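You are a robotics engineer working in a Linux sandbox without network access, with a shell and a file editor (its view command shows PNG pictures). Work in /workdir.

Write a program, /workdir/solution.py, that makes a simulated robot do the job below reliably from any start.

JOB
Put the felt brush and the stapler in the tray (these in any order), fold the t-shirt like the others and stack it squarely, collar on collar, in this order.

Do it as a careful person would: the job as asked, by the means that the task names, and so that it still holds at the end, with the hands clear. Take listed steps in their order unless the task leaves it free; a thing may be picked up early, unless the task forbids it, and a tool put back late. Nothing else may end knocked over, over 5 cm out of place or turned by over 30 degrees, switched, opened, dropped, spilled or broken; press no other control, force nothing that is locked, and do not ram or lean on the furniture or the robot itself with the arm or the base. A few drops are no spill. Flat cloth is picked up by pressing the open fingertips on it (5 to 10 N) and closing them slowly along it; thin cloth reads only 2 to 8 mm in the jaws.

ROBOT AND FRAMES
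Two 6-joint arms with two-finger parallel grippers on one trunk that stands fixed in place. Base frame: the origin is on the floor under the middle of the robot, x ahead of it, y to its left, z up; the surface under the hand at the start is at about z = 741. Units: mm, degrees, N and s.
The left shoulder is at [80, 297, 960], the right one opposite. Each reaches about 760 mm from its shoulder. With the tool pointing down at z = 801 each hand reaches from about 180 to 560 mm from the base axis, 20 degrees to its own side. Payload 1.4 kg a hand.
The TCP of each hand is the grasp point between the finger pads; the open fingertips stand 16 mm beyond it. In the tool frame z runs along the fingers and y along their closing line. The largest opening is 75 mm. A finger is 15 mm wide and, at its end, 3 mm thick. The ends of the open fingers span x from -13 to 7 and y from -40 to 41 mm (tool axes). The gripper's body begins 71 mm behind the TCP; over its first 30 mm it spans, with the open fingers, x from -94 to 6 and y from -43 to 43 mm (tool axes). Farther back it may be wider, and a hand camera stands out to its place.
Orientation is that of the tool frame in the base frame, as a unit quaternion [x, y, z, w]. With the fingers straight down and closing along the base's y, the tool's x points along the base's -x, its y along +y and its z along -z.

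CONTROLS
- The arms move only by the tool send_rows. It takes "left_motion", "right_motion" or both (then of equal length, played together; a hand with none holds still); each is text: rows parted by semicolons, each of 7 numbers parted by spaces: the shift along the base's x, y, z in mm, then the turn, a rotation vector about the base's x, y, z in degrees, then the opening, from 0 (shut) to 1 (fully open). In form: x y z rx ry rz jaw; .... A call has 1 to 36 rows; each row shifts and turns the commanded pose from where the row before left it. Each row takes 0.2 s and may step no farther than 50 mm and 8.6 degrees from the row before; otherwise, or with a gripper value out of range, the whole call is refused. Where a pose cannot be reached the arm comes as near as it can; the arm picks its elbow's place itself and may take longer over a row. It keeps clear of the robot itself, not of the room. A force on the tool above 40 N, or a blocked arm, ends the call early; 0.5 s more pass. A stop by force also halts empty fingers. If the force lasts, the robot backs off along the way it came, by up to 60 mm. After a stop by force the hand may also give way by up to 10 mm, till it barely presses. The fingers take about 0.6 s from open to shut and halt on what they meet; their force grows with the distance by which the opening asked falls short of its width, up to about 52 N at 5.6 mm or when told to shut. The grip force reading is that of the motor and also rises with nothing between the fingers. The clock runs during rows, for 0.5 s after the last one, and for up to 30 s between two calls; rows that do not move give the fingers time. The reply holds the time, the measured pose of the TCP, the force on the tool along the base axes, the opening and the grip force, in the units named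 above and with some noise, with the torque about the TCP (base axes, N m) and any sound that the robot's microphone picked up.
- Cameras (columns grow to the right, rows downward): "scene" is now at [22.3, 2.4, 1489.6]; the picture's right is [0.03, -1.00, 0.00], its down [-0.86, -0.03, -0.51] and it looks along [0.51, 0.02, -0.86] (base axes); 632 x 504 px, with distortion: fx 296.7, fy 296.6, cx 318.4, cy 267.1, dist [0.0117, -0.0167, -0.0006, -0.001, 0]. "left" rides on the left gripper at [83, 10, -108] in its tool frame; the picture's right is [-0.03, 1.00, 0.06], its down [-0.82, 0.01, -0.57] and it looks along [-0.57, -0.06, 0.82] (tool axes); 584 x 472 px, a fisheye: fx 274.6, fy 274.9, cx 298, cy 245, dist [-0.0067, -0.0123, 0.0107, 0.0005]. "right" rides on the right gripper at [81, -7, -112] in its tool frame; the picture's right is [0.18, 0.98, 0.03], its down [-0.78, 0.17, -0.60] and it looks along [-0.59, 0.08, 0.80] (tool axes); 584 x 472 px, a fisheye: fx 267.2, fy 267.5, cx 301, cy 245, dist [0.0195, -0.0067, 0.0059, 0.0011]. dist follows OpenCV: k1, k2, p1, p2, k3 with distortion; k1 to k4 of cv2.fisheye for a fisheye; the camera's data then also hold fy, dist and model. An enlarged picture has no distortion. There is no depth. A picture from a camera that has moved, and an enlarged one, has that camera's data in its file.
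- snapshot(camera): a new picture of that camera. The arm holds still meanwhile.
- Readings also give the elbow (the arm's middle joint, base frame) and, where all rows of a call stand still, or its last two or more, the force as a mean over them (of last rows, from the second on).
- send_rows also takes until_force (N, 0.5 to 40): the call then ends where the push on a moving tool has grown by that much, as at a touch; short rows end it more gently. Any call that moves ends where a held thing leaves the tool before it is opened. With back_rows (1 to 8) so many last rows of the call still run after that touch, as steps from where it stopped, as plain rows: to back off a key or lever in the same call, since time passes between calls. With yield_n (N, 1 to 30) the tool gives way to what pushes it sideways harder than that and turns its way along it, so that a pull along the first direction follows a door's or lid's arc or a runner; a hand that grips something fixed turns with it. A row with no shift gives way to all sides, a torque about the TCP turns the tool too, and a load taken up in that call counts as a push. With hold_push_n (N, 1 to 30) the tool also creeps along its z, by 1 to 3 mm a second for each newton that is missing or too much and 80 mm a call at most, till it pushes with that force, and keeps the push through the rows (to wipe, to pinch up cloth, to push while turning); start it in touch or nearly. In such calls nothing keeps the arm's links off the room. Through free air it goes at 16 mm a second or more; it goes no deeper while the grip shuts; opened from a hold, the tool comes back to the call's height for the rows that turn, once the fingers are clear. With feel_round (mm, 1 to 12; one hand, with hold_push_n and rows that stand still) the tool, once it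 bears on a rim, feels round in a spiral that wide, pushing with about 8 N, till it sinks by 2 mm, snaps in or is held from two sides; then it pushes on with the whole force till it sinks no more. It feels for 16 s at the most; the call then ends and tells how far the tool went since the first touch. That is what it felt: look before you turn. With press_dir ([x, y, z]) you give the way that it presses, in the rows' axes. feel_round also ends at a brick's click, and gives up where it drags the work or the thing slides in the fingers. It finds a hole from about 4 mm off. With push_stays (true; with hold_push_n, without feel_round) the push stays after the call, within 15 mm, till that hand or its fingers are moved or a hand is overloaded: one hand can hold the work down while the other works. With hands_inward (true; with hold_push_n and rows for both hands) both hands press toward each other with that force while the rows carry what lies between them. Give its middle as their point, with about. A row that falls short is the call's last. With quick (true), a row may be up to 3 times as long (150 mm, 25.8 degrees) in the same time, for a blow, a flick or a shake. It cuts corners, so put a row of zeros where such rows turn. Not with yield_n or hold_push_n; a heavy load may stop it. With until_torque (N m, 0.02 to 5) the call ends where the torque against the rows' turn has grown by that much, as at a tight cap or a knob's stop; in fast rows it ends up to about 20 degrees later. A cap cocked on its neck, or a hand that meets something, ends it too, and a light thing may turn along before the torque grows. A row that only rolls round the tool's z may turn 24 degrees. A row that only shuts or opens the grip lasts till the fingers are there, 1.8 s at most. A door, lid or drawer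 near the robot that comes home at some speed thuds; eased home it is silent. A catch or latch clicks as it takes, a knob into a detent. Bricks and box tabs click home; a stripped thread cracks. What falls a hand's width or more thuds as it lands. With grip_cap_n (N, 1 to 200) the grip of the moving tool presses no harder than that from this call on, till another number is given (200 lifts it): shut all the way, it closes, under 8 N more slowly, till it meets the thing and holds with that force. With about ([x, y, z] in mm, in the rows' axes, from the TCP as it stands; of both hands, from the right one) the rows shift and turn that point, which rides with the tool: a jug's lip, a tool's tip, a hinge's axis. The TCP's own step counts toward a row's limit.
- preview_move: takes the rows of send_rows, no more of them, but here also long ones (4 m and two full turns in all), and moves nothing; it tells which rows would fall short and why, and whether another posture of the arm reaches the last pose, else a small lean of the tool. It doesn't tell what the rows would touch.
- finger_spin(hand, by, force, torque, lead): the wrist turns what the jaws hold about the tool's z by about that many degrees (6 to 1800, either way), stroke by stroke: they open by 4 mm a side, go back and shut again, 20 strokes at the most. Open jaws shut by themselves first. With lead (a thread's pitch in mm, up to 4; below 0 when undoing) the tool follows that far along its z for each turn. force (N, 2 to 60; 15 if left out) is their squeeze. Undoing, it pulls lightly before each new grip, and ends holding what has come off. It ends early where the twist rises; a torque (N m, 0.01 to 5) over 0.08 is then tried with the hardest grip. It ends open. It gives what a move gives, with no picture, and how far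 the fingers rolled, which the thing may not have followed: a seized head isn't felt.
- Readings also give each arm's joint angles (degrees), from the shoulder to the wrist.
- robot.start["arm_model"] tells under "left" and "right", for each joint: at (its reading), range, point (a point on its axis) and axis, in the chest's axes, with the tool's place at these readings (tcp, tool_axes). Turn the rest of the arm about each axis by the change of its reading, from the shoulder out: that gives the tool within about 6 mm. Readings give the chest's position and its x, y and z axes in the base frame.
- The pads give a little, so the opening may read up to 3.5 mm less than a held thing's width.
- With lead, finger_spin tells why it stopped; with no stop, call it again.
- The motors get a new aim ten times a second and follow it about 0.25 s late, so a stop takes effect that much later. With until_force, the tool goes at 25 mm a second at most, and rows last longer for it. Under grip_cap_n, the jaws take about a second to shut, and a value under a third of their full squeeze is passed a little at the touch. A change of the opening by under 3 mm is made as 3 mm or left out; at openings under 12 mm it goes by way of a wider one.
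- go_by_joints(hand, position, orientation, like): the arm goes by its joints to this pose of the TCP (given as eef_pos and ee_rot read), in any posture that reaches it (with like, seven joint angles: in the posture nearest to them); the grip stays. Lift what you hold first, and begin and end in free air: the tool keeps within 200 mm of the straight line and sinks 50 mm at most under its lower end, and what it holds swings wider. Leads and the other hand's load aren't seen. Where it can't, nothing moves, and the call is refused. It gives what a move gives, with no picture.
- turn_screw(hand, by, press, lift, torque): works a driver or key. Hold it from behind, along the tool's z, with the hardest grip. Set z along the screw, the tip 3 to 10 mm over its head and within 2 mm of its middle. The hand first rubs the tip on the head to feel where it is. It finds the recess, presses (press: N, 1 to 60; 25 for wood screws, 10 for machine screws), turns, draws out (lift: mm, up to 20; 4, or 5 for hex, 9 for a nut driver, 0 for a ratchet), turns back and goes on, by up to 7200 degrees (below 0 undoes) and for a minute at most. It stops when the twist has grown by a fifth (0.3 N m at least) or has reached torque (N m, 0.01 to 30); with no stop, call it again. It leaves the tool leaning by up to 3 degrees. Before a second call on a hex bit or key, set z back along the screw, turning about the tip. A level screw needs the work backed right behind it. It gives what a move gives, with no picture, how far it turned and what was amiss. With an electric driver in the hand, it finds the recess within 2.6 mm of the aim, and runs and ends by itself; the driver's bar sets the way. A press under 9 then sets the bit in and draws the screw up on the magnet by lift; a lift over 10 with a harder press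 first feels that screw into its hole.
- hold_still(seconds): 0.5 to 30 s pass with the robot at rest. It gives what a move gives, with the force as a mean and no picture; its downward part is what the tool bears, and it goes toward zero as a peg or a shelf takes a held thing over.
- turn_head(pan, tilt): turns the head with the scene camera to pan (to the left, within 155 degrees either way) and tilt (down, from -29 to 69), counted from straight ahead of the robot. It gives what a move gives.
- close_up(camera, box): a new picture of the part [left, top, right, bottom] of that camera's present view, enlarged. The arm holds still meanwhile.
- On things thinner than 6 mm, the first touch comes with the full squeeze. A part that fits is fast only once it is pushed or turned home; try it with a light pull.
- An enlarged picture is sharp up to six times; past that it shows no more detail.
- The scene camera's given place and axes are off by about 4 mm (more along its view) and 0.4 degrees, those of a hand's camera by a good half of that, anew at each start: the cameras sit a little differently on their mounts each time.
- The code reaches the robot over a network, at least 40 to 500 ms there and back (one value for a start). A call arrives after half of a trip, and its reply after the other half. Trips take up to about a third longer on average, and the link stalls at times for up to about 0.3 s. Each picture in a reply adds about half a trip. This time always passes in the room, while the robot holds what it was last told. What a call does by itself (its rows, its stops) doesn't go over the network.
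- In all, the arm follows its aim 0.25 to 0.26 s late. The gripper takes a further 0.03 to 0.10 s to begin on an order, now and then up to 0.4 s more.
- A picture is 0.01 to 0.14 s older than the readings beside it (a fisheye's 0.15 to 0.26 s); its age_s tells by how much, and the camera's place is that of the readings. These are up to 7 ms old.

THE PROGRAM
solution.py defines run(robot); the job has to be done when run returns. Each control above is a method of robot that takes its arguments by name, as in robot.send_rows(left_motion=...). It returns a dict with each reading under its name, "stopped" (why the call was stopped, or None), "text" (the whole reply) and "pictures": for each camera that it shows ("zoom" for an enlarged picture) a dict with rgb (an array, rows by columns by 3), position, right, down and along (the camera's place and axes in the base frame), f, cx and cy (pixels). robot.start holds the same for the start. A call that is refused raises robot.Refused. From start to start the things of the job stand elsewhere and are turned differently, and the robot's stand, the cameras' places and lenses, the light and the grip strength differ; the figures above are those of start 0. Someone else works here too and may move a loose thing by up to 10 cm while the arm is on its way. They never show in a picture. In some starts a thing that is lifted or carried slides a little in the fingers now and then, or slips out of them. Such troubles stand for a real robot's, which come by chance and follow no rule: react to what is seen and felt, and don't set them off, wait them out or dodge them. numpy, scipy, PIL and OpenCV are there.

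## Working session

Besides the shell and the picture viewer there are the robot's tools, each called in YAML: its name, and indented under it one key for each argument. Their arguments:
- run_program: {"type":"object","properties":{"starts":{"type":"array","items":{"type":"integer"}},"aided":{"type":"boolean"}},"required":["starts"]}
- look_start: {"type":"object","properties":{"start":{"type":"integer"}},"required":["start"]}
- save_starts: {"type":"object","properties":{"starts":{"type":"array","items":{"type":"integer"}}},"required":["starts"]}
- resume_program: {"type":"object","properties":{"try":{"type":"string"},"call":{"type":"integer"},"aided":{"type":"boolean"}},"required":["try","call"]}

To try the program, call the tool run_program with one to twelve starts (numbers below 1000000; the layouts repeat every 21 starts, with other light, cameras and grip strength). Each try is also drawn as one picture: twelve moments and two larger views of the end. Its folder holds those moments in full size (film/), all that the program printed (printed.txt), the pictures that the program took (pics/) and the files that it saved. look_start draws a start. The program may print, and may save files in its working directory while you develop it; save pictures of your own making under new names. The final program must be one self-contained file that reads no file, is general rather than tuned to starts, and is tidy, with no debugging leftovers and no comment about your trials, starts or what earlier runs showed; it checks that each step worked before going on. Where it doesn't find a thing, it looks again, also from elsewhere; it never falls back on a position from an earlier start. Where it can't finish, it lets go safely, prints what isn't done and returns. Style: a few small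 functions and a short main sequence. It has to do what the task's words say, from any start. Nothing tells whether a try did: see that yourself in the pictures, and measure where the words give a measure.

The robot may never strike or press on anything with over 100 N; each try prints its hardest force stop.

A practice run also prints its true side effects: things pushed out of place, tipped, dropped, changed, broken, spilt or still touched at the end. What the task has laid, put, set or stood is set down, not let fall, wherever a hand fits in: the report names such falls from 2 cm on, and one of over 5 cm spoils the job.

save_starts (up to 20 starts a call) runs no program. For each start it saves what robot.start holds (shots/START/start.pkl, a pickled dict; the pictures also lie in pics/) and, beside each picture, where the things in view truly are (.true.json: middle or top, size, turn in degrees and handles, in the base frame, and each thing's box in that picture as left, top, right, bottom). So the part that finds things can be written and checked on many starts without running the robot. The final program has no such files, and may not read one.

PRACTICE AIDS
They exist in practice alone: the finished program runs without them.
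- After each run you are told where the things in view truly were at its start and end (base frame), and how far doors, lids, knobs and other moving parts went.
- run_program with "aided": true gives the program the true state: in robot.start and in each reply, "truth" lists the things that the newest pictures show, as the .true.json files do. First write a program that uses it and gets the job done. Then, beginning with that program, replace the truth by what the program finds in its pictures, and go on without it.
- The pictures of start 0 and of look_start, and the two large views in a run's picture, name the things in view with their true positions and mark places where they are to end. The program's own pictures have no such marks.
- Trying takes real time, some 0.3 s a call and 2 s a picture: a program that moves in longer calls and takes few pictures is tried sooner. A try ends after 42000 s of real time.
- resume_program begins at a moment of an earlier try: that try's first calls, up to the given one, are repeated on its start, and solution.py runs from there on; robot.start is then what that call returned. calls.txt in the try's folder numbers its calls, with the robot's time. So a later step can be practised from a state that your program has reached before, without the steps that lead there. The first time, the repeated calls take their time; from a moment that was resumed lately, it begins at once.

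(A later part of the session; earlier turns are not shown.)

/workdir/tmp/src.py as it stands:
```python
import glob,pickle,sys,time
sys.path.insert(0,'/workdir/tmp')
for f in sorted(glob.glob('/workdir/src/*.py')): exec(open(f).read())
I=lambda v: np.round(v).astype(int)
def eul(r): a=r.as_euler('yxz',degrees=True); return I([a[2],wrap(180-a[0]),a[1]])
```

View /workdir/runs/040_start1013/film.png

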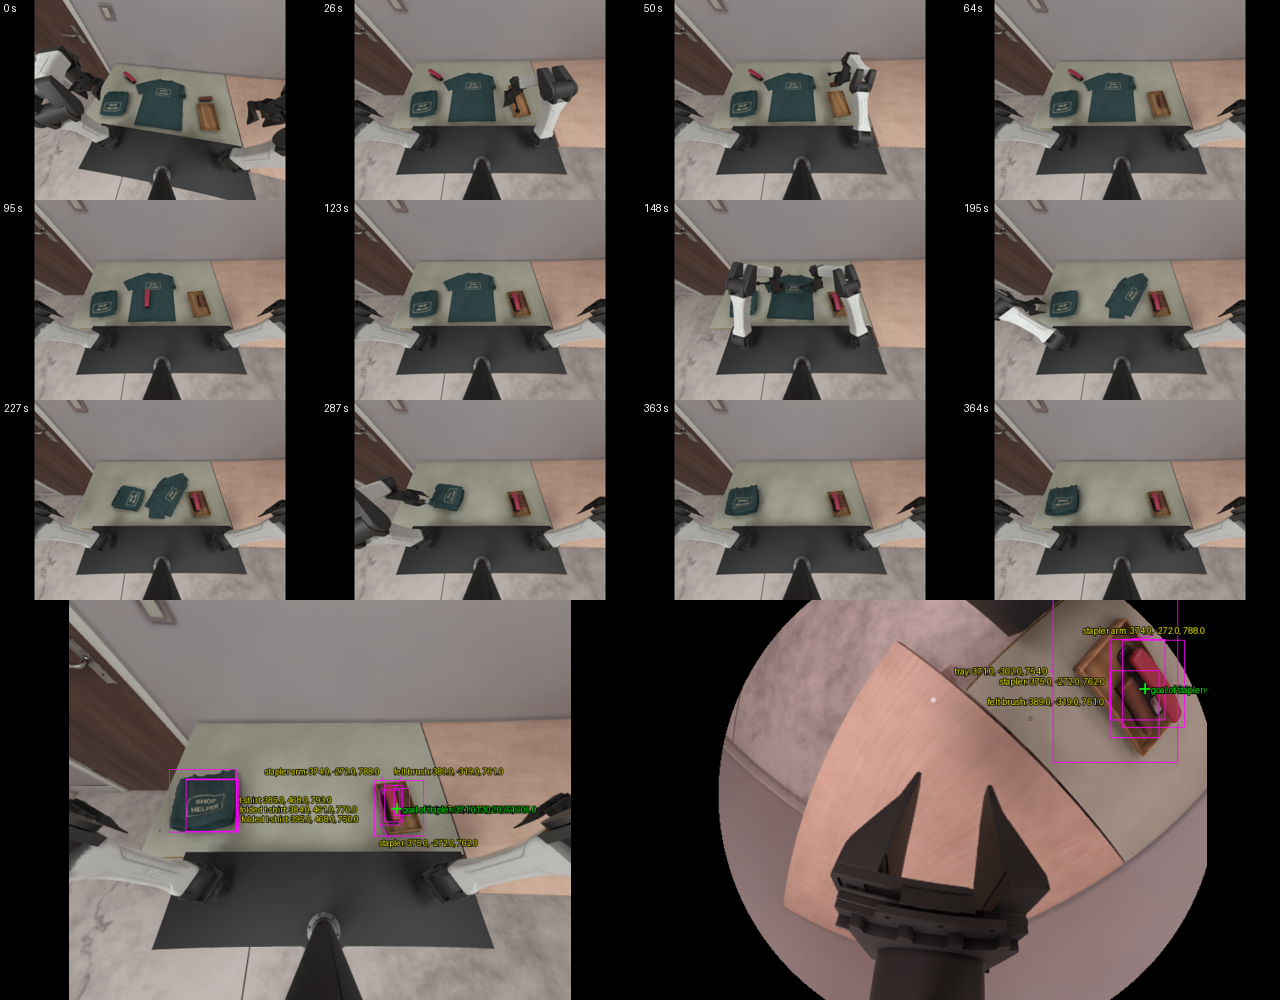

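View /workdir/runs/040_start1025/film.png

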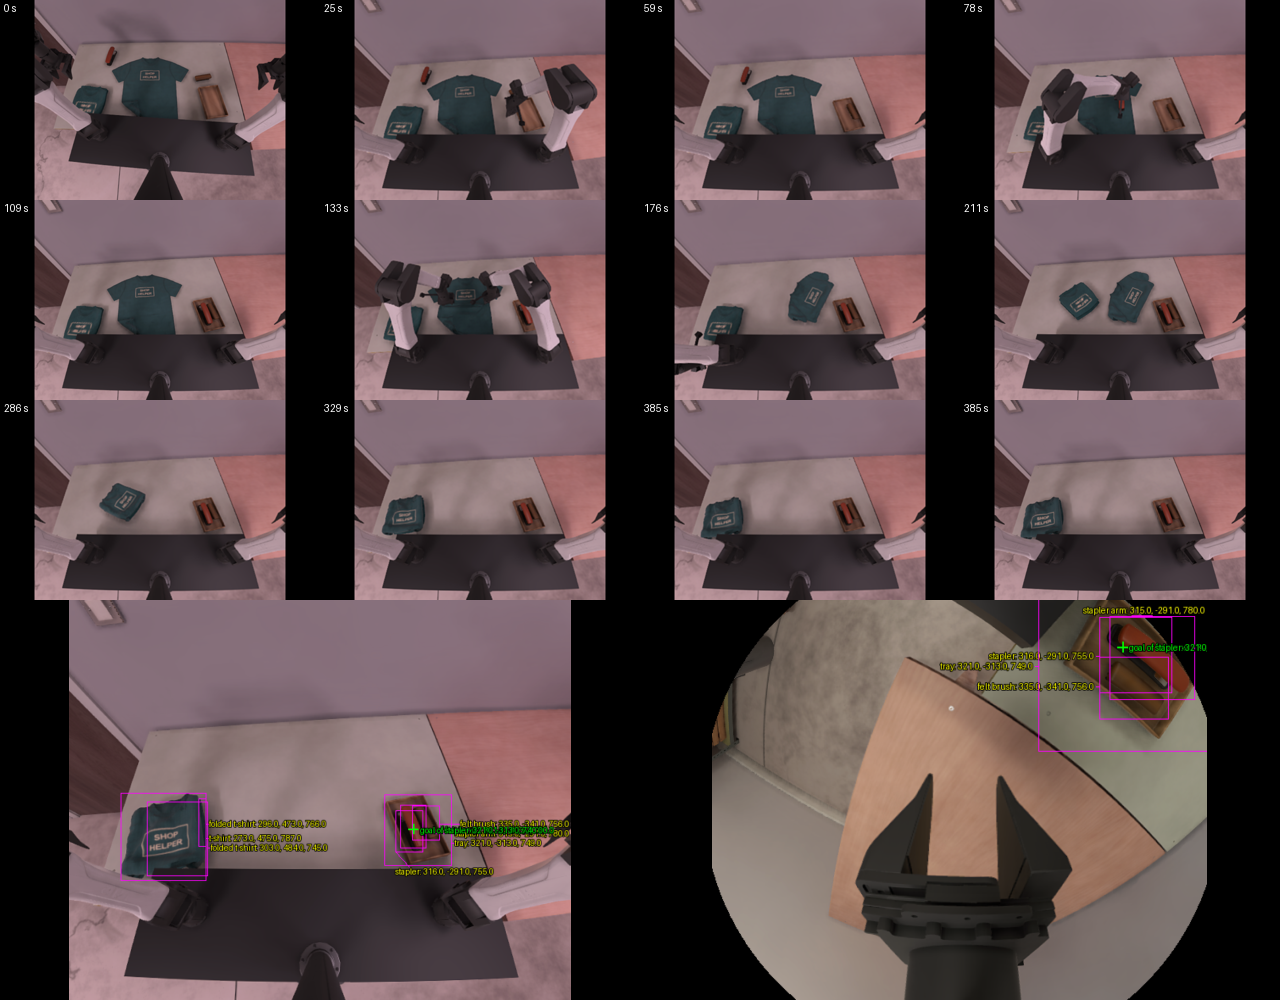

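```bash
cd /workdir && head -5 runs/040_start1012/calls.txt | cut -c1-250; wc -l runs/040_start1012/calls.txt; grep -il "stop" runs/039*/calls.txt runs/040*/calls.txt; grep -i -n "stop" runs/039*/calls.txt runs/040*/calls.txt | cut -c1-260 | head -30; ls tmp | head -100; cat build.sh
```

```text
1 3.8 s send_rows
2 5.2 s turn_head
3 5.5 s snapshot
4 10.2 s send_rows
5 11.4 s send_rows
163 runs/040_start1012/calls.txt
a.png
aside.py
aside2.py
b.png
big.py
c.png
cal.pkl
cal.py
cams.py
corn.py
d.png
dbg437.py
e.py
ed.py
edge.py
ev.py
fitcol.py
fitplate.py
fitplate2.py
fitplate3.py
flap.py
handtop.py
hang.py
hang2.py
hangfit.py
hanglen.py
hf.py
inset.py
kin.py
lay.py
lean.py
m0.png
m1.png
m2.png
mont.py
neat.py
o1
o1.txt
o2
o2.txt
outl.py
pc.py
pinches.py
pk.py
plate.pkl
prof.py
pushes.py
pushfit.py
pushlog.py
putz.py
resid.py
ret.py
seq.py
shots.py
slack.py
solution_039.py
span.py
src.py
src_014
src_017
src_021
src_023
src_024
src_027
src_030
src_035
src_036a
src_039
stap.py
stap2.py
stap3.py
stap4.py
stap_cases.pkl
stapdata.pkl
stapfit.py
stapv.py
t_back.py
t_grasp.py
t_hand.py
t_loose.py
t_mask.py
t_minroll.py
t_pile.py
t_plan.py
t_roll.py
t_see.py
t_sq.py
t_stack.py
t_stress.py
t_twist.py
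t_warm.py
t_ways.py
top.py
tr.py
tv.py
w.txt
ways.py
#!/bin/bash
# build.sh [stage]  (no argument: final; "all": whole job with logging)
cd /workdir
if [ -z "$1" ]; then cat src/*.py > solution.py
elif [ "$1" = all ]; then cat src/*.py dev/wrap.py > solution.py
else cat src/*.py dev/s_$1.py dev/wrap.py > solution.py; fi
python3 -m py_compile solution.py && wc -l solution.py
```

run_program:
  starts: [1100,1101,1102,1103,1104,1105,1106,1107,1108,1109,1110,1118]

```text
start 1100: the program ran to its end; ended at 383 s after 165 calls; force stops 1, the hardest at 40 N; side effects: none; picture: runs/041_start1100/film.png
truly, at the start (base frame, mm): felt brush middle [532.0, -222.0, 750.0], turned 85.0 degrees; tray top [312.0, -240.0, 737.0], turned 85.0 degrees; stapler middle [679.0, 580.0, 748.0], turned -128.0 degrees; t-shirt middle [464.0, 131.0, 735.0], its own corners (two of the hem, then the upper outer ends) [[222.0, 335.0, 734.0], [193.0, -29.0, 735.0], [574.0, -146.0, 734.0], [568.0, 284.0, 761.0]], the middle of its top edge [686.0, 119.0, 734.0], 100% lying open; folded t-shirt middle [354.0, 572.0, 763.0], turned -95.0 degrees; folded t-shirt middle [363.0, 572.0, 742.0], turned -98.0 degrees; tray middle [312.0, -240.0, 746.0], turned -95.0 degrees; stapler arm middle [679.0, 579.0, 774.0], turned to -0.0 degrees (shut 0.0, open 9.0)
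truly, at the end (base frame, mm): felt brush middle [318.0, -262.0, 755.0], turned 177.0 degrees; tray top [312.0, -240.0, 737.0], turned 85.0 degrees; stapler middle [320.0, -214.0, 753.0], turned 178.0 degrees; t-shirt middle [363.0, 564.0, 787.0], its own corners (two of the hem, then the upper outer ends) [[455.0, 560.0, 775.0], [483.0, 508.0, 772.0], [398.0, 609.0, 775.0], [392.0, 555.0, 783.0]], the middle of its top edge [487.0, 563.0, 777.0], 28% lying open; folded t-shirt middle [359.0, 564.0, 763.0], turned -91.0 degrees; folded t-shirt middle [370.0, 566.0, 742.0], turned -92.0 degrees; tray middle [312.0, -240.0, 746.0], turned -95.0 degrees; stapler arm middle [318.0, -214.0, 779.0], turned to -0.0 degrees (shut 0.0, open 9.0)
truly, parts that move: stapler arm turns from 0 (shut) to 9 (open) degrees: -0 at the start, -0 to -0 on the way, -0 at the end

start 1101: the program ran to its end; ended at 309 s after 148 calls; force stops 0; side effects: none; picture: runs/041_start1101/film.png
truly, at the start (base frame, mm): felt brush middle [551.0, -324.0, 749.0], turned 50.0 degrees; tray top [355.0, -290.0, 738.0], turned 86.0 degrees; stapler middle [675.0, 454.0, 749.0], turned 138.0 degrees; t-shirt middle [469.0, 120.0, 736.0], its own corners (two of the hem, then the upper outer ends) [[210.0, 284.0, 735.0], [220.0, -76.0, 736.0], [500.0, 38.0, 752.0], [592.0, 387.0, 734.0]], the middle of its top edge [696.0, 117.0, 735.0], 95% lying open; folded t-shirt middle [398.0, 513.0, 764.0], turned -70.0 degrees; folded t-shirt middle [406.0, 526.0, 744.0], turned -73.0 degrees; tray middle [355.0, -290.0, 748.0], turned -94.0 degrees; stapler arm middle [674.0, 455.0, 775.0], turned to -0.0 degrees (shut 0.0, open 9.0)
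truly, at the end (base frame, mm): felt brush middle [368.0, -324.0, 755.0], turned -2.0 degrees; tray top [355.0, -290.0, 738.0], turned 86.0 degrees; stapler middle [359.0, -265.0, 755.0], turned 177.0 degrees; t-shirt middle [411.0, 502.0, 786.0], its own corners (two of the hem, then the upper outer ends) [[492.0, 534.0, 776.0], [535.0, 478.0, 774.0], [422.0, 531.0, 782.0], [456.0, 507.0, 780.0]], the middle of its top edge [528.0, 536.0, 776.0], 29% lying open; folded t-shirt middle [406.0, 504.0, 764.0], turned -73.0 degrees; folded t-shirt middle [416.0, 508.0, 744.0], turned -72.0 degrees; stapler arm middle [358.0, -265.0, 780.0], turned to -0.0 degrees (shut 0.0, open 9.0); tray middle [355.0, -290.0, 748.0], turned -94.0 degrees
truly, parts that move: stapler arm turns from 0 (shut) to 9 (open) degrees: -0 at the start, -0 to -0 on the way, -0 at the end

start 1102: the program ran to its end; ended at 308 s after 144 calls; force stops 0; side effects: none; picture: runs/041_start1102/film.png
truly, at the start (base frame, mm): felt brush middle [543.0, -346.0, 757.0], turned 172.0 degrees; tray top [339.0, -413.0, 745.0], turned 88.0 degrees; stapler middle [739.0, 298.0, 756.0], turned -154.0 degrees; t-shirt middle [489.0, -9.0, 742.0], its own corners (two of the hem, then the upper outer ends) [[236.0, 182.0, 741.0], [223.0, -182.0, 743.0], [606.0, -288.0, 742.0], [625.0, 261.0, 742.0]], the middle of its top edge [713.0, -17.0, 741.0], 100% lying open; folded t-shirt middle [414.0, 384.0, 771.0], turned -87.0 degrees; tray middle [339.0, -413.0, 755.0], turned -92.0 degrees; folded t-shirt middle [427.0, 391.0, 750.0], turned -90.0 degrees
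truly, at the end (base frame, mm): felt brush middle [346.0, -447.0, 762.0], turned -180.0 degrees; tray top [339.0, -413.0, 745.0], turned 88.0 degrees; stapler middle [342.0, -390.0, 761.0], turned -179.0 degrees; t-shirt middle [413.0, 384.0, 793.0], its own corners (two of the hem, then the upper outer ends) [[511.0, 436.0, 782.0], [506.0, 366.0, 783.0], [432.0, 428.0, 783.0], [457.0, 414.0, 785.0]], the middle of its top edge [539.0, 397.0, 777.0], 30% lying open; stapler arm middle [341.0, -390.0, 787.0], turned to -0.0 degrees (shut 0.0, open 9.0); tray middle [339.0, -413.0, 755.0], turned -92.0 degrees; folded t-shirt middle [417.0, 380.0, 771.0], turned -82.0 degrees; folded t-shirt middle [430.0, 385.0, 750.0], turned -81.0 degrees
truly, parts that move: stapler arm turns from 0 (shut) to 9 (open) degrees: -0 at the start, -0 to -0 on the way, -0 at the end

start 1103: the program ran to its end; ended at 402 s after 171 calls; force stops 0; side effects: none; picture: runs/041_start1103/film.png
truly, at the start (base frame, mm): felt brush middle [554.0, -428.0, 751.0], turned 47.0 degrees; tray top [291.0, -425.0, 739.0], turned 86.0 degrees; stapler middle [730.0, 327.0, 751.0], turned -168.0 degrees; t-shirt middle [484.0, -37.0, 737.0], its own corners (two of the hem, then the upper outer ends) [[236.0, 162.0, 736.0], [281.0, -108.0, 758.0], [582.0, -322.0, 736.0], [630.0, 224.0, 736.0]], the middle of its top edge [701.0, -58.0, 736.0], 97% lying open; tray middle [291.0, -425.0, 748.0], turned -94.0 degrees; folded t-shirt middle [406.0, 369.0, 765.0], turned -110.0 degrees; folded t-shirt middle [416.0, 366.0, 744.0], turned -112.0 degrees
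truly, at the end (base frame, mm): felt brush middle [302.0, -459.0, 756.0], turned 0.0 degrees; tray top [291.0, -426.0, 739.0], turned 87.0 degrees; stapler middle [304.0, -390.0, 756.0], turned 179.0 degrees; t-shirt middle [409.0, 370.0, 786.0], its own corners (two of the hem, then the upper outer ends) [[486.0, 362.0, 781.0], [469.0, 328.0, 781.0], [442.0, 416.0, 776.0], [456.0, 334.0, 781.0]], the middle of its top edge [542.0, 328.0, 767.0], 30% lying open; stapler arm middle [303.0, -390.0, 782.0], turned to -0.0 degrees (shut 0.0, open 9.0); tray middle [291.0, -426.0, 748.0], turned -93.0 degrees; folded t-shirt middle [419.0, 368.0, 765.0], turned -103.0 degrees; folded t-shirt middle [426.0, 357.0, 744.0], turned -105.0 degrees
truly, parts that move: stapler arm turns from 0 (shut) to 9 (open) degrees: -0 at the start, -0 to -0 on the way, -0 at the end

start 1104: the program ran to its end; ended at 355 s after 150 calls; force stops 0; side effects: none; picture: runs/041_start1104/film.png
truly, at the start (base frame, mm): felt brush middle [549.0, -239.0, 761.0], turned 39.0 degrees; tray top [307.0, -300.0, 750.0], turned 107.0 degrees; stapler middle [668.0, 548.0, 761.0], turned -70.0 degrees; t-shirt middle [443.0, 119.0, 747.0], its own corners (two of the hem, then the upper outer ends) [[175.0, 290.0, 746.0], [273.0, 50.0, 761.0], [578.0, -152.0, 747.0], [558.0, 396.0, 747.0]], the middle of its top edge [665.0, 126.0, 746.0], 100% lying open; folded t-shirt middle [370.0, 547.0, 776.0], turned -93.0 degrees; tray middle [307.0, -300.0, 760.0], turned -73.0 degrees; folded t-shirt middle [379.0, 545.0, 755.0], turned -96.0 degrees
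truly, at the end (base frame, mm): felt brush middle [342.0, -312.0, 766.0], turned 16.0 degrees; tray top [307.0, -300.0, 750.0], turned 107.0 degrees; stapler middle [307.0, -264.0, 766.0], turned -164.0 degrees; t-shirt middle [374.0, 547.0, 798.0], its own corners (two of the hem, then the upper outer ends) [[464.0, 546.0, 788.0], [473.0, 517.0, 788.0], [382.0, 591.0, 787.0], [397.0, 526.0, 795.0]], the middle of its top edge [500.0, 525.0, 783.0], 28% lying open; folded t-shirt middle [379.0, 541.0, 776.0], turned -95.0 degrees; folded t-shirt middle [387.0, 536.0, 755.0], turned -95.0 degrees; tray middle [307.0, -300.0, 760.0], turned -73.0 degrees; stapler arm middle [305.0, -264.0, 792.0], turned to -0.0 degrees (shut 0.0, open 9.0)
truly, parts that move: stapler arm turns from 0 (shut) to 9 (open) degrees: -0 at the start, -0 to -0 on the way, -0 at the end

start 1105: the program ran to its end; ended at 370 s after 162 calls; force stops 0; side effects: none; picture: runs/041_start1105/film.png
truly, at the start (base frame, mm): felt brush middle [494.0, -365.0, 762.0], turned -139.0 degrees; tray top [284.0, -362.0, 750.0], turned 85.0 degrees; stapler middle [687.0, 368.0, 760.0], turned -141.0 degrees; t-shirt middle [447.0, 28.0, 748.0], its own corners (two of the hem, then the upper outer ends) [[201.0, 227.0, 747.0], [176.0, -137.0, 748.0], [574.0, -206.0, 758.0], [594.0, 290.0, 747.0]], the middle of its top edge [669.0, 9.0, 747.0], 100% lying open; folded t-shirt middle [417.0, 454.0, 776.0], turned -97.0 degrees; folded t-shirt middle [426.0, 454.0, 755.0], turned -100.0 degrees; tray middle [284.0, -362.0, 758.0], turned -95.0 degrees
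truly, at the end (base frame, mm): felt brush middle [282.0, -383.0, 767.0], turned 178.0 degrees; tray top [284.0, -362.0, 750.0], turned 85.0 degrees; stapler middle [281.0, -337.0, 765.0], turned 175.0 degrees; t-shirt middle [426.0, 453.0, 799.0], its own corners (two of the hem, then the upper outer ends) [[528.0, 458.0, 788.0], [526.0, 399.0, 788.0], [451.0, 492.0, 788.0], [467.0, 422.0, 792.0]], the middle of its top edge [551.0, 430.0, 791.0], 29% lying open; stapler arm middle [279.0, -337.0, 790.0], turned to -0.0 degrees (shut 0.0, open 9.0); tray middle [284.0, -362.0, 758.0], turned -95.0 degrees; folded t-shirt middle [427.0, 446.0, 776.0], turned -99.0 degrees; folded t-shirt middle [435.0, 443.0, 755.0], turned -98.0 degrees
truly, parts that move: stapler arm turns from 0 (shut) to 9 (open) degrees: -0 at the start, -0 to -0 on the way, -0 at the end

start 1106: the program ran to its end; ended at 372 s after 174 calls; force stops 0; side effects: none; picture: runs/041_start1106/film.png
truly, at the start (base frame, mm): felt brush middle [513.0, -377.0, 754.0], turned -51.0 degrees; tray top [288.0, -357.0, 742.0], turned 76.0 degrees; stapler middle [782.0, 330.0, 754.0], turned -162.0 degrees; t-shirt middle [487.0, 31.0, 739.0], its own corners (two of the hem, then the upper outer ends) [[249.0, 241.0, 739.0], [208.0, -121.0, 740.0], [582.0, -256.0, 740.0], [644.0, 290.0, 740.0]], the middle of its top edge [709.0, 6.0, 739.0], 100% lying open; folded t-shirt middle [471.0, 448.0, 768.0], turned -90.0 degrees; folded t-shirt middle [485.0, 455.0, 747.0], turned -93.0 degrees; tray middle [288.0, -357.0, 751.0], turned -104.0 degrees
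truly, at the end (base frame, mm): felt brush middle [297.0, -383.0, 759.0], turned -16.0 degrees; tray top [288.0, -357.0, 742.0], turned 76.0 degrees; stapler middle [301.0, -330.0, 759.0], turned 167.0 degrees; t-shirt middle [454.0, 454.0, 790.0], its own corners (two of the hem, then the upper outer ends) [[543.0, 469.0, 780.0], [542.0, 428.0, 780.0], [493.0, 500.0, 779.0], [490.0, 440.0, 783.0]], the middle of its top edge [584.0, 440.0, 770.0], 30% lying open; stapler arm middle [300.0, -330.0, 785.0], turned to -0.0 degrees (shut 0.0, open 9.0); tray middle [288.0, -357.0, 751.0], turned -104.0 degrees; folded t-shirt middle [457.0, 452.0, 768.0], turned -95.0 degrees; folded t-shirt middle [466.0, 448.0, 747.0], turned -95.0 degrees
truly, parts that move: stapler arm turns from 0 (shut) to 9 (open) degrees: -0 at the start, -0 to -0 on the way, -0 at the end

start 1107: the program ran to its end; ended at 502 s after 193 calls; force stops 1, the hardest at 40 N; side effects: none; picture: runs/041_start1107/film.png
truly, at the start (base frame, mm): felt brush middle [532.0, -402.0, 755.0], turned 22.0 degrees; tray top [265.0, -404.0, 743.0], turned 88.0 degrees; stapler middle [616.0, 319.0, 754.0], turned -177.0 degrees; t-shirt middle [457.0, -16.0, 742.0], its own corners (two of the hem, then the upper outer ends) [[405.0, 54.0, 757.0], [171.0, -158.0, 742.0], [545.0, -299.0, 741.0], [609.0, 246.0, 741.0]], the middle of its top edge [674.0, -38.0, 740.0], 95% lying open; folded t-shirt middle [352.0, 367.0, 769.0], turned -98.0 degrees; folded t-shirt middle [362.0, 368.0, 749.0], turned -100.0 degrees; tray middle [265.0, -404.0, 752.0], turned -92.0 degrees; stapler arm middle [614.0, 319.0, 779.0], turned to -0.0 degrees (shut 0.0, open 9.0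)
truly, at the end (base frame, mm): felt brush middle [265.0, -430.0, 760.0], turned -4.0 degrees; tray top [265.0, -404.0, 743.0], turned 88.0 degrees; stapler middle [264.0, -374.0, 759.0], turned 178.0 degrees; t-shirt middle [329.0, 358.0, 791.0], its own corners (two of the hem, then the upper outer ends) [[417.0, 363.0, 781.0], [435.0, 302.0, 781.0], [349.0, 398.0, 781.0], [369.0, 350.0, 785.0]], the middle of its top edge [457.0, 348.0, 774.0], 30% lying open; stapler arm middle [263.0, -374.0, 784.0], turned to -0.0 degrees (shut 0.0, open 9.0); tray middle [265.0, -404.0, 752.0], turned -92.0 degrees; folded t-shirt middle [333.0, 352.0, 769.0], turned -95.0 degrees; folded t-shirt middle [346.0, 351.0, 749.0], turned -93.0 degrees
truly, parts that move: stapler arm turns from 0 (shut) to 9 (open) degrees: -0 at the start, -0 to -0 on the way, -0 at the end

start 1108: the program ran to its end; ended at 366 s after 163 calls; force stops 0; side effects: none; picture: runs/041_start1108/film.png
truly, at the start (base frame, mm): felt brush middle [565.0, -353.0, 754.0], turned -7.0 degrees; tray top [359.0, -362.0, 742.0], turned 94.0 degrees; stapler middle [606.0, 424.0, 754.0], turned -133.0 degrees; t-shirt middle [469.0, 34.0, 740.0], its own corners (two of the hem, then the upper outer ends) [[203.0, 206.0, 739.0], [217.0, -158.0, 740.0], [607.0, -236.0, 740.0], [586.0, 313.0, 740.0]], the middle of its top edge [693.0, 42.0, 739.0], 100% lying open; folded t-shirt middle [347.0, 418.0, 768.0], turned -110.0 degrees; folded t-shirt middle [357.0, 422.0, 748.0], turned -113.0 degrees; tray middle [359.0, -362.0, 751.0], turned -86.0 degrees; stapler arm middle [604.0, 423.0, 781.0], turned to -0.0 degrees (shut 0.0, open 9.0)
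truly, at the end (base frame, mm): felt brush middle [382.0, -384.0, 759.0], turned 2.0 degrees; tray top [359.0, -362.0, 742.0], turned 94.0 degrees; stapler middle [357.0, -332.0, 759.0], turned -178.0 degrees; t-shirt middle [360.0, 433.0, 790.0], its own corners (two of the hem, then the upper outer ends) [[454.0, 437.0, 780.0], [432.0, 423.0, 782.0], [383.0, 478.0, 780.0], [415.0, 418.0, 796.0]], the middle of its top edge [459.0, 399.0, 780.0], 28% lying open; folded t-shirt middle [361.0, 429.0, 768.0], turned -103.0 degrees; folded t-shirt middle [369.0, 424.0, 748.0], turned -104.0 degrees; stapler arm middle [356.0, -332.0, 786.0], turned to -0.0 degrees (shut 0.0, open 9.0); tray middle [359.0, -362.0, 751.0], turned -86.0 degrees
truly, parts that move: stapler arm turns from 0 (shut) to 9 (open) degrees: -0 at the start, -0 to -0 on the way, -0 at the end

start 1109: the program ran to its end; ended at 460 s after 195 calls; force stops 0; side effects: none; picture: runs/041_start1109/film.png
truly, at the start (base frame, mm): felt brush middle [496.0, -263.0, 751.0], turned -75.0 degrees; tray top [321.0, -313.0, 740.0], turned 102.0 degrees; stapler middle [639.0, 417.0, 750.0], turned 172.0 degrees; t-shirt middle [427.0, 102.0, 738.0], its own corners (two of the hem, then the upper outer ends) [[294.0, 167.0, 750.0], [178.0, -96.0, 737.0], [571.0, -161.0, 738.0], [531.0, 386.0, 737.0]], the middle of its top edge [648.0, 120.0, 736.0], 100% lying open; folded t-shirt middle [257.0, 479.0, 766.0], turned -92.0 degrees; folded t-shirt middle [267.0, 477.0, 745.0], turned -94.0 degrees; tray middle [321.0, -313.0, 749.0], turned -78.0 degrees; stapler arm middle [638.0, 417.0, 775.0], turned to -0.0 degrees (shut 0.0, open 9.0)
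truly, at the end (base frame, mm): felt brush middle [344.0, -328.0, 756.0], turned 15.0 degrees; tray top [321.0, -313.0, 740.0], turned 102.0 degrees; stapler middle [320.0, -288.0, 755.0], turned -164.0 degrees; t-shirt middle [273.0, 467.0, 788.0], its own corners (two of the hem, then the upper outer ends) [[354.0, 506.0, 778.0], [354.0, 469.0, 777.0], [280.0, 515.0, 777.0], [319.0, 455.0, 783.0]], the middle of its top edge [406.0, 490.0, 776.0], 31% lying open; folded t-shirt middle [286.0, 466.0, 766.0], turned -76.0 degrees; folded t-shirt middle [293.0, 473.0, 745.0], turned -74.0 degrees; stapler arm middle [319.0, -288.0, 780.0], turned to -0.0 degrees (shut 0.0, open 9.0); tray middle [321.0, -313.0, 749.0], turned -78.0 degrees
truly, parts that move: stapler arm turns from 0 (shut) to 9 (open) degrees: -0 at the start, -0 to -0 on the way, -0 at the end

start 1110: the program ran to its end; ended at 353 s after 161 calls; force stops 0; side effects: none; picture: runs/041_start1110/film.png
truly, at the start (base frame, mm): felt brush middle [574.0, -305.0, 760.0], turned 167.0 degrees; tray top [340.0, -326.0, 750.0], turned 85.0 degrees; stapler middle [681.0, 455.0, 760.0], turned -112.0 degrees; t-shirt middle [501.0, 53.0, 748.0], its own corners (two of the hem, then the upper outer ends) [[367.0, 83.0, 762.0], [222.0, -97.0, 747.0], [598.0, -228.0, 747.0], [651.0, 318.0, 747.0]], the middle of its top edge [722.0, 36.0, 746.0], 97% lying open; folded t-shirt middle [494.0, 483.0, 776.0], turned -105.0 degrees; tray middle [340.0, -326.0, 759.0], turned -95.0 degrees; folded t-shirt middle [503.0, 477.0, 755.0], turned -107.0 degrees; stapler arm middle [680.0, 453.0, 785.0], turned to -0.0 degrees (shut 0.0, open 9.0)
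truly, at the end (base frame, mm): felt brush middle [295.0, -341.0, 766.0], turned 175.0 degrees; tray top [339.0, -326.0, 750.0], turned 85.0 degrees; stapler middle [346.0, -291.0, 766.0], turned 176.0 degrees; t-shirt middle [514.0, 477.0, 799.0], its own corners (two of the hem, then the upper outer ends) [[635.0, 479.0, 788.0], [608.0, 454.0, 788.0], [517.0, 503.0, 787.0], [562.0, 463.0, 805.0]], the middle of its top edge [623.0, 417.0, 791.0], 28% lying open; tray middle [339.0, -326.0, 759.0], turned -95.0 degrees; stapler arm middle [344.0, -291.0, 790.0], turned to -0.0 degrees (shut 0.0, open 9.0); folded t-shirt middle [516.0, 474.0, 776.0], turned -109.0 degrees; folded t-shirt middle [521.0, 463.0, 755.0], turned -110.0 degrees
truly, parts that move: stapler arm turns from 0 (shut) to 9 (open) degrees: -0 at the start, -0 to -0 on the way, -0 at the end

start 1118: the program ran to its end; ended at 326 s after 152 calls; force stops 0; side effects: none; picture: runs/041_start1118/film.png
truly, at the start (base frame, mm): felt brush middle [533.0, -296.0, 756.0], turned -78.0 degrees; tray top [371.0, -302.0, 745.0], turned 96.0 degrees; stapler middle [663.0, 438.0, 756.0], turned -123.0 degrees; t-shirt middle [480.0, 81.0, 742.0], its own corners (two of the hem, then the upper outer ends) [[220.0, 258.0, 741.0], [225.0, -106.0, 741.0], [552.0, -114.0, 757.0], [606.0, 353.0, 741.0]], the middle of its top edge [704.0, 79.0, 741.0], 100% lying open; folded t-shirt middle [370.0, 466.0, 770.0], turned -79.0 degrees; folded t-shirt middle [381.0, 479.0, 750.0], turned -82.0 degrees; tray middle [371.0, -302.0, 754.0], turned -84.0 degrees
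truly, at the end (base frame, mm): felt brush middle [318.0, -326.0, 765.0], turned 177.0 degrees; tray top [371.0, -302.0, 745.0], turned 96.0 degrees; stapler middle [368.0, -272.0, 762.0], turned -173.0 degrees; t-shirt middle [383.0, 469.0, 792.0], its own corners (two of the hem, then the upper outer ends) [[484.0, 513.0, 782.0], [497.0, 455.0, 782.0], [387.0, 512.0, 782.0], [415.0, 483.0, 785.0]], the middle of its top edge [504.0, 488.0, 788.0], 29% lying open; folded t-shirt middle [390.0, 464.0, 770.0], turned -79.0 degrees; folded t-shirt middle [400.0, 471.0, 750.0], turned -79.0 degrees; stapler arm middle [366.0, -272.0, 788.0], turned to -0.0 degrees (shut 0.0, open 9.0); tray middle [371.0, -302.0, 754.0], turned -84.0 degrees
truly, parts that move: stapler arm turns from 0 (shut) to 9 (open) degrees: -0 at the start, -0 to -0 on the way, -0 at the end
```

```bash
cd /workdir; cat runs/041*/printed.txt; python3 tmp/flap.py 041; cp tmp/a.png tmp/b.png; python3 tmp/pc.py 041
```

```text
1100 outline far/near/left/right [ 111 -127  119 -101] extreme [ 137 -131  124 -105]
1101 outline far/near/left/right [ 116 -124  122 -105] extreme [ 133 -127  126 -107]
1102 outline far/near/left/right [ 112 -126  121 -102] extreme [ 119 -130  129 -111]
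1103 outline far/near/left/right [ 110 -130  116  -95] extreme [ 123 -137  124 -103]
1104 outline far/near/left/right [ 109 -127  118  -92] extreme [ 126 -131  123  -98]
1105 outline far/near/left/right [ 126 -130  120 -100] extreme [ 144 -133  126 -103]
1106 outline far/near/left/right [ 113 -125  114  -97] extreme [ 132 -129  118 -104]
1107 outline far/near/left/right [ 111 -125  123  -98] extreme [ 126 -129  127 -103]
1108 outline far/near/left/right [ 104 -127  120  -93] extreme [ 121 -131  126 -102]
1109 outline far/near/left/right [ 112 -127  119 -100] extreme [ 126 -130  126 -107]
1110 outline far/near/left/right [ 113 -130  113  -93] extreme [ 126 -135  122  -95]
1118 outline far/near/left/right [ 111 -128  122  -97] extreme [ 124 -132  129 -102]
```

View /workdir/tmp/a.png

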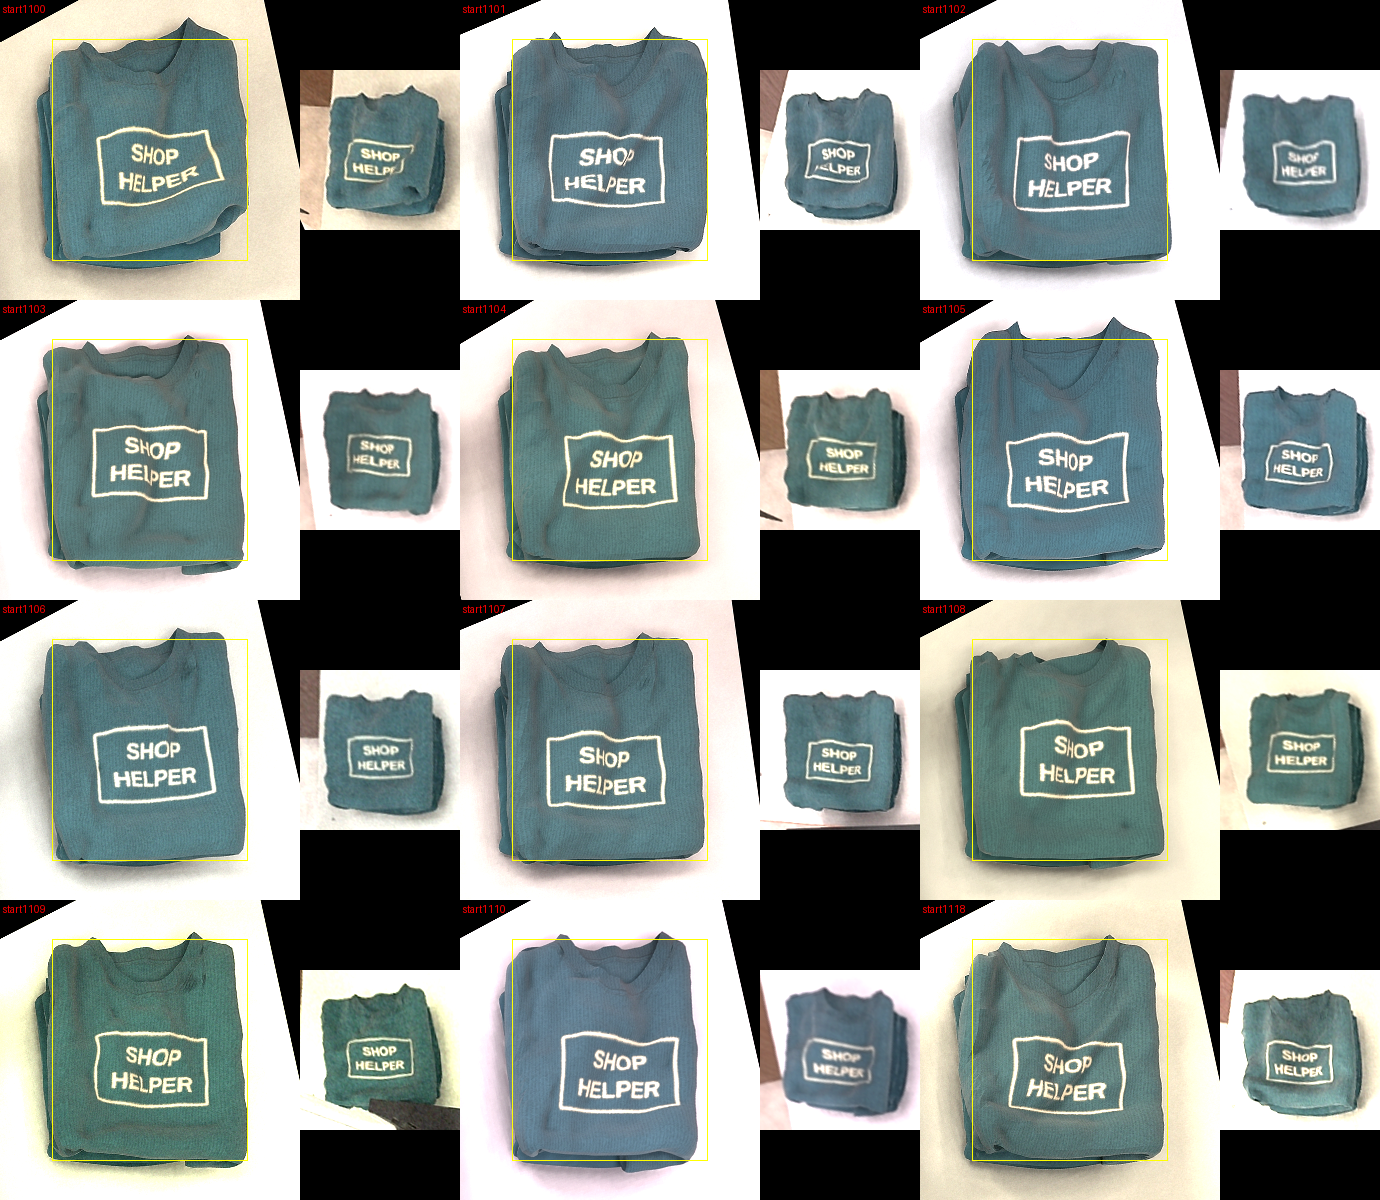

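View /workdir/tmp/b.png

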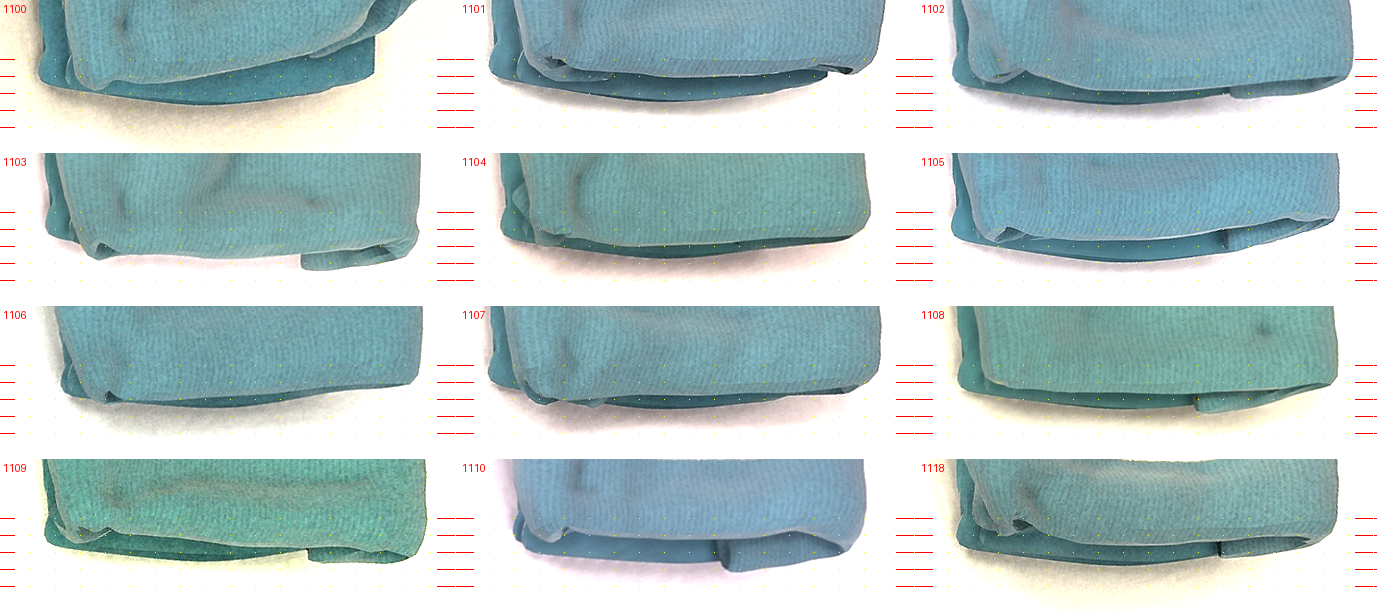

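```bash
cd /workdir && cmp solution.py tmp/solution_039.py && echo same; cat tmp/src.py; cat tmp/corn.py | head -60; ls runs/041_start1100/pics | tr '\n' ' '; ls runs/041_start1100/film; cat dev/wrap.py
```

```text
same
import glob,pickle,sys,time
sys.path.insert(0,'/workdir/tmp')
for f in sorted(glob.glob('/workdir/src/*.py')): exec(open(f).read())
I=lambda v: np.round(v).astype(int)
def eul(r): a=r.as_euler('yxz',degrees=True); return I([a[2],wrap(180-a[0]),a[1]])
import json,numpy as np
for s in range(21):
    T=json.load(open(f'shots/{s}/pics/000_scene.true.json'))
    T=T if isinstance(T,list) else T['things'] if 'things' in T else T
    p=max([t for t in T if t['name']=='folded t-shirt' and 'centre' in t],key=lambda t:t['centre'][2])
    sh=[t for t in T if t['name']=='t-shirt'][0]
    tr=[t for t in T if t['name']=='tray'][0]
    b=np.radians(p['yaw']+90); e=np.array([np.cos(b),np.sin(b)]); n=np.array([-e[1],e[0]]); c=np.array(p['centre'][:2])
    C={k:c+a*e+v*n for k,(a,v) in dict(nr=(-105,-92),fr=(100,-92),nl=(-105,92),fl=(100,92)).items()}
    print(s,c.round(),round(np.degrees(b)),'R',{k:int(np.linalg.norm(q-[60,-300])) for k,q in C.items()},'L',{k:int(np.linalg.norm(q-[60,300])) for k,q in C.items()},'nr',C['nr'].round(),'neck',np.round(sh['neck'][:2]))
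print(p);print(sh)
000_left.json 000_left.png 000_right.json 000_right.png 000_scene.json 000_scene.png 004_scene.json 004_scene.png 013_zoom.json 013_zoom.png 025_zoom.json 025_zoom.png 029_scene.json 029_scene.png 030_scene.json 030_scene.png 031_zoom.json 031_zoom.png 034_right.json 034_right.png 046_scene.json 046_scene.png 047_scene.json 047_scene.png 048_zoom.json 048_zoom.png 051_left.json 051_left.png 063_scene.json 063_scene.png 064_zoom.json 064_zoom.png 067_right.json 067_right.png 078_scene.json 078_scene.png 079_scene.json 079_scene.png 082_left.json 082_left.png 083_right.json 083_right.png 104_scene.json 104_scene.png 105_zoom.json 105_zoom.png 106_scene.json 106_scene.png 117_scene.json 117_scene.png 127_scene.json 127_scene.png 137_scene.json 137_scene.png 139_right.json 139_right.png 140_left.json 140_left.png 143_right.json 143_right.png 144_left.json 144_left.png 168_scene.json 168_scene.png 169_zoom.json 169_zoom.png 179_scene.json 179_scene.png 189_scene.json 189_scene.png 199_scene.json 199_scene.png 00_0s.png
01_28s.png
02_42s.png
03_68s.png
04_95s.png
05_126s.png
06_165s.png
07_206s.png
08_242s.png
09_325s.png
10_358s.png
11_383s.png


# ================================================================ development wrapper
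import time, re, os, builtins, traceback, pickle
T0 = time.time()
START = int(re.search(r'_start(\d+)', os.getcwd()).group(1)) if '_start' in os.getcwd() else -1
LOG = open('log.txt', 'w')
def print(*a, **k): builtins.print(*a, file=LOG, flush=True)
def short(v):
    if isinstance(v, Rot):
        a = v.as_euler('yxz', degrees=True); return 'R(%.0f,%.0f,%.0f)' % (a[2], wrap(180 - a[0]), a[1])
    if isinstance(v, np.ndarray):
        return '<%s>' % 'x'.join(map(str, v.shape)) if v.size > 12 else '[' + ' '.join('%.1f' % x if abs(x) < 100 else '%.0f' % x for x in v.ravel()) + ']'
    if isinstance(v, dict): return 'cam' if 'rgb' in v else '{' + ', '.join('%s:%s' % (k[0], short(x)) for k, x in v.items()) + '}'
    if isinstance(v, (list, tuple)): return '(' + ', '.join(short(x) for x in v) + ')'
    if isinstance(v, float): return '%.1f' % v
    if isinstance(v, (str, int, bool, np.bool_, type(None))): return str(v)
    return '.'
class Proxy:
    def __init__(s, r): s.r, s.start, s.Refused, s.n, s.state, s.seen = r, r.start, r.Refused, 0, {}, {}
    def __getattr__(s, name):
        def call(**k):
            if False:
                for i in range(3):
                    t = [t for t in s.r.snapshot(camera='scene')['truth'] if t['name'] == 't-shirt']; s.n += 2
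                    if t: print('   HANG', t[0]['own_corners'][1:3])
                    s.r.hold_still(seconds=0.5)
                s.snapshot(camera='scene')
            s.n += 1
            r = getattr(s.r, name)(**k)
            if 'left_eef_pos' in r: s.state = {k: v for k, v in r.items() if k[:4] in ('left', 'righ')}
            o = '  #%d t%.1f r%.0f %s' % (s.n, r.get('t', -1), time.time() - T0, name[:5])
            for h in SIDE:
                if h + '_motion' in k:
                    s.high = r[h + '_eef_pos'][2] > 1000
                    q = Rot.from_quat(r[h + '_ee_rot'])
                    o += ' | %s n%d %s %s F%s w%.1f' % (h[0], k[h + '_motion'].count(';') + 1, short(r[h + '_eef_pos'] + q.apply([0, 0, 16])), short(q), np.round(r[h + '_force']).astype(int), r[h + '_width'])
            if name in ('snapshot', 'close_up'):
                o += ' ' + k['camera']
                for c in r['pictures'].values(): pickle.dump(dict(c, truth=r.get('truth'), state=s.state), open('cam%03d.pkl' % s.n, 'wb'))
                for t in r.get('truth') or []:
                    if 'centre' in t and t['name'] in ('stapler', 'felt brush', 'tray', 'folded t-shirt', 't-shirt'):
                        key = t['name'] + ('%d' % (t['centre'][2] // 1) if 'folded' in t['name'] else '')
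                        d = '%s y%.0f%s' % (short(np.array(t['centre'], float)), wrap(t.get('yaw', 0) + (90 if t['name'][0] == 't' or 'fold' in t['name'] else 0)), ' TILT%d' % t['tilt'] if t.get('tilt', 0) > 4 else '')
                        if 'corners' in t: d += ' top%d' % t['top_z']
                        if s.seen.get(key) != d: o += ' [T %s %s]' % (t['name'][:6], d)
                        s.seen[key] = d
            elif name != 'turn_head':
                extra = [l for l in r['text'].split('\n') if not re.match(r'(t:|left_|right_|chest|head pan|\w+ joints allow)', l)]
                o += ' ' + re.sub(r'stops so far: \d+|out of reach, approached as far as the arm can', '', ' '.join(extra))[:220]
            print(o)
            r = dict(r); r.pop('truth', None)
            return r
        return call
def traced(name, cls=None):
    f = getattr(cls, name) if cls else globals()[name]
    def g(*a, **k):
        t = time.process_time()
        slow = any(isinstance(x, Arms) for x in a)
        if slow: print('>', name, short([x for x in a if short(x) != '.']))
        r = f(*a, **k)
        print('<' if slow else '=', name, short(r), 'cpu%.1f' % (time.process_time() - t))
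        return r
    if cls: setattr(cls, name, g)
    else: globals()[name] = g
_carry, _return = carry_shirt, return_pile
def return_pile(arms, scene, pile, shirt):
    try: _return(arms, scene, pile, shirt)
    finally: scene.close_up(pile.pose, 200)
for _n in 'hover hand_error find_tray find_shirt find_pile find_print find_fingertips fit_brush fit_stapler touch_table plan_grasp seen_offset pick_up set_down carry_thing put_in_tray feel_table fetch_pile return_pile pinch fold_in_half find_half fold_onto_pile lies_squarely'.split() + globals().get('MORE', []):
    if _n in globals(): traced(_n)
traced('push', Pile); traced('slide', Pile)
_run = globals().get('stage', run)
def run(robot):
    try: _run(Proxy(robot))
    except Exception: print(traceback.format_exc()); builtins.print('EXC', traceback.format_exc().strip().split('\n')[-1])
```

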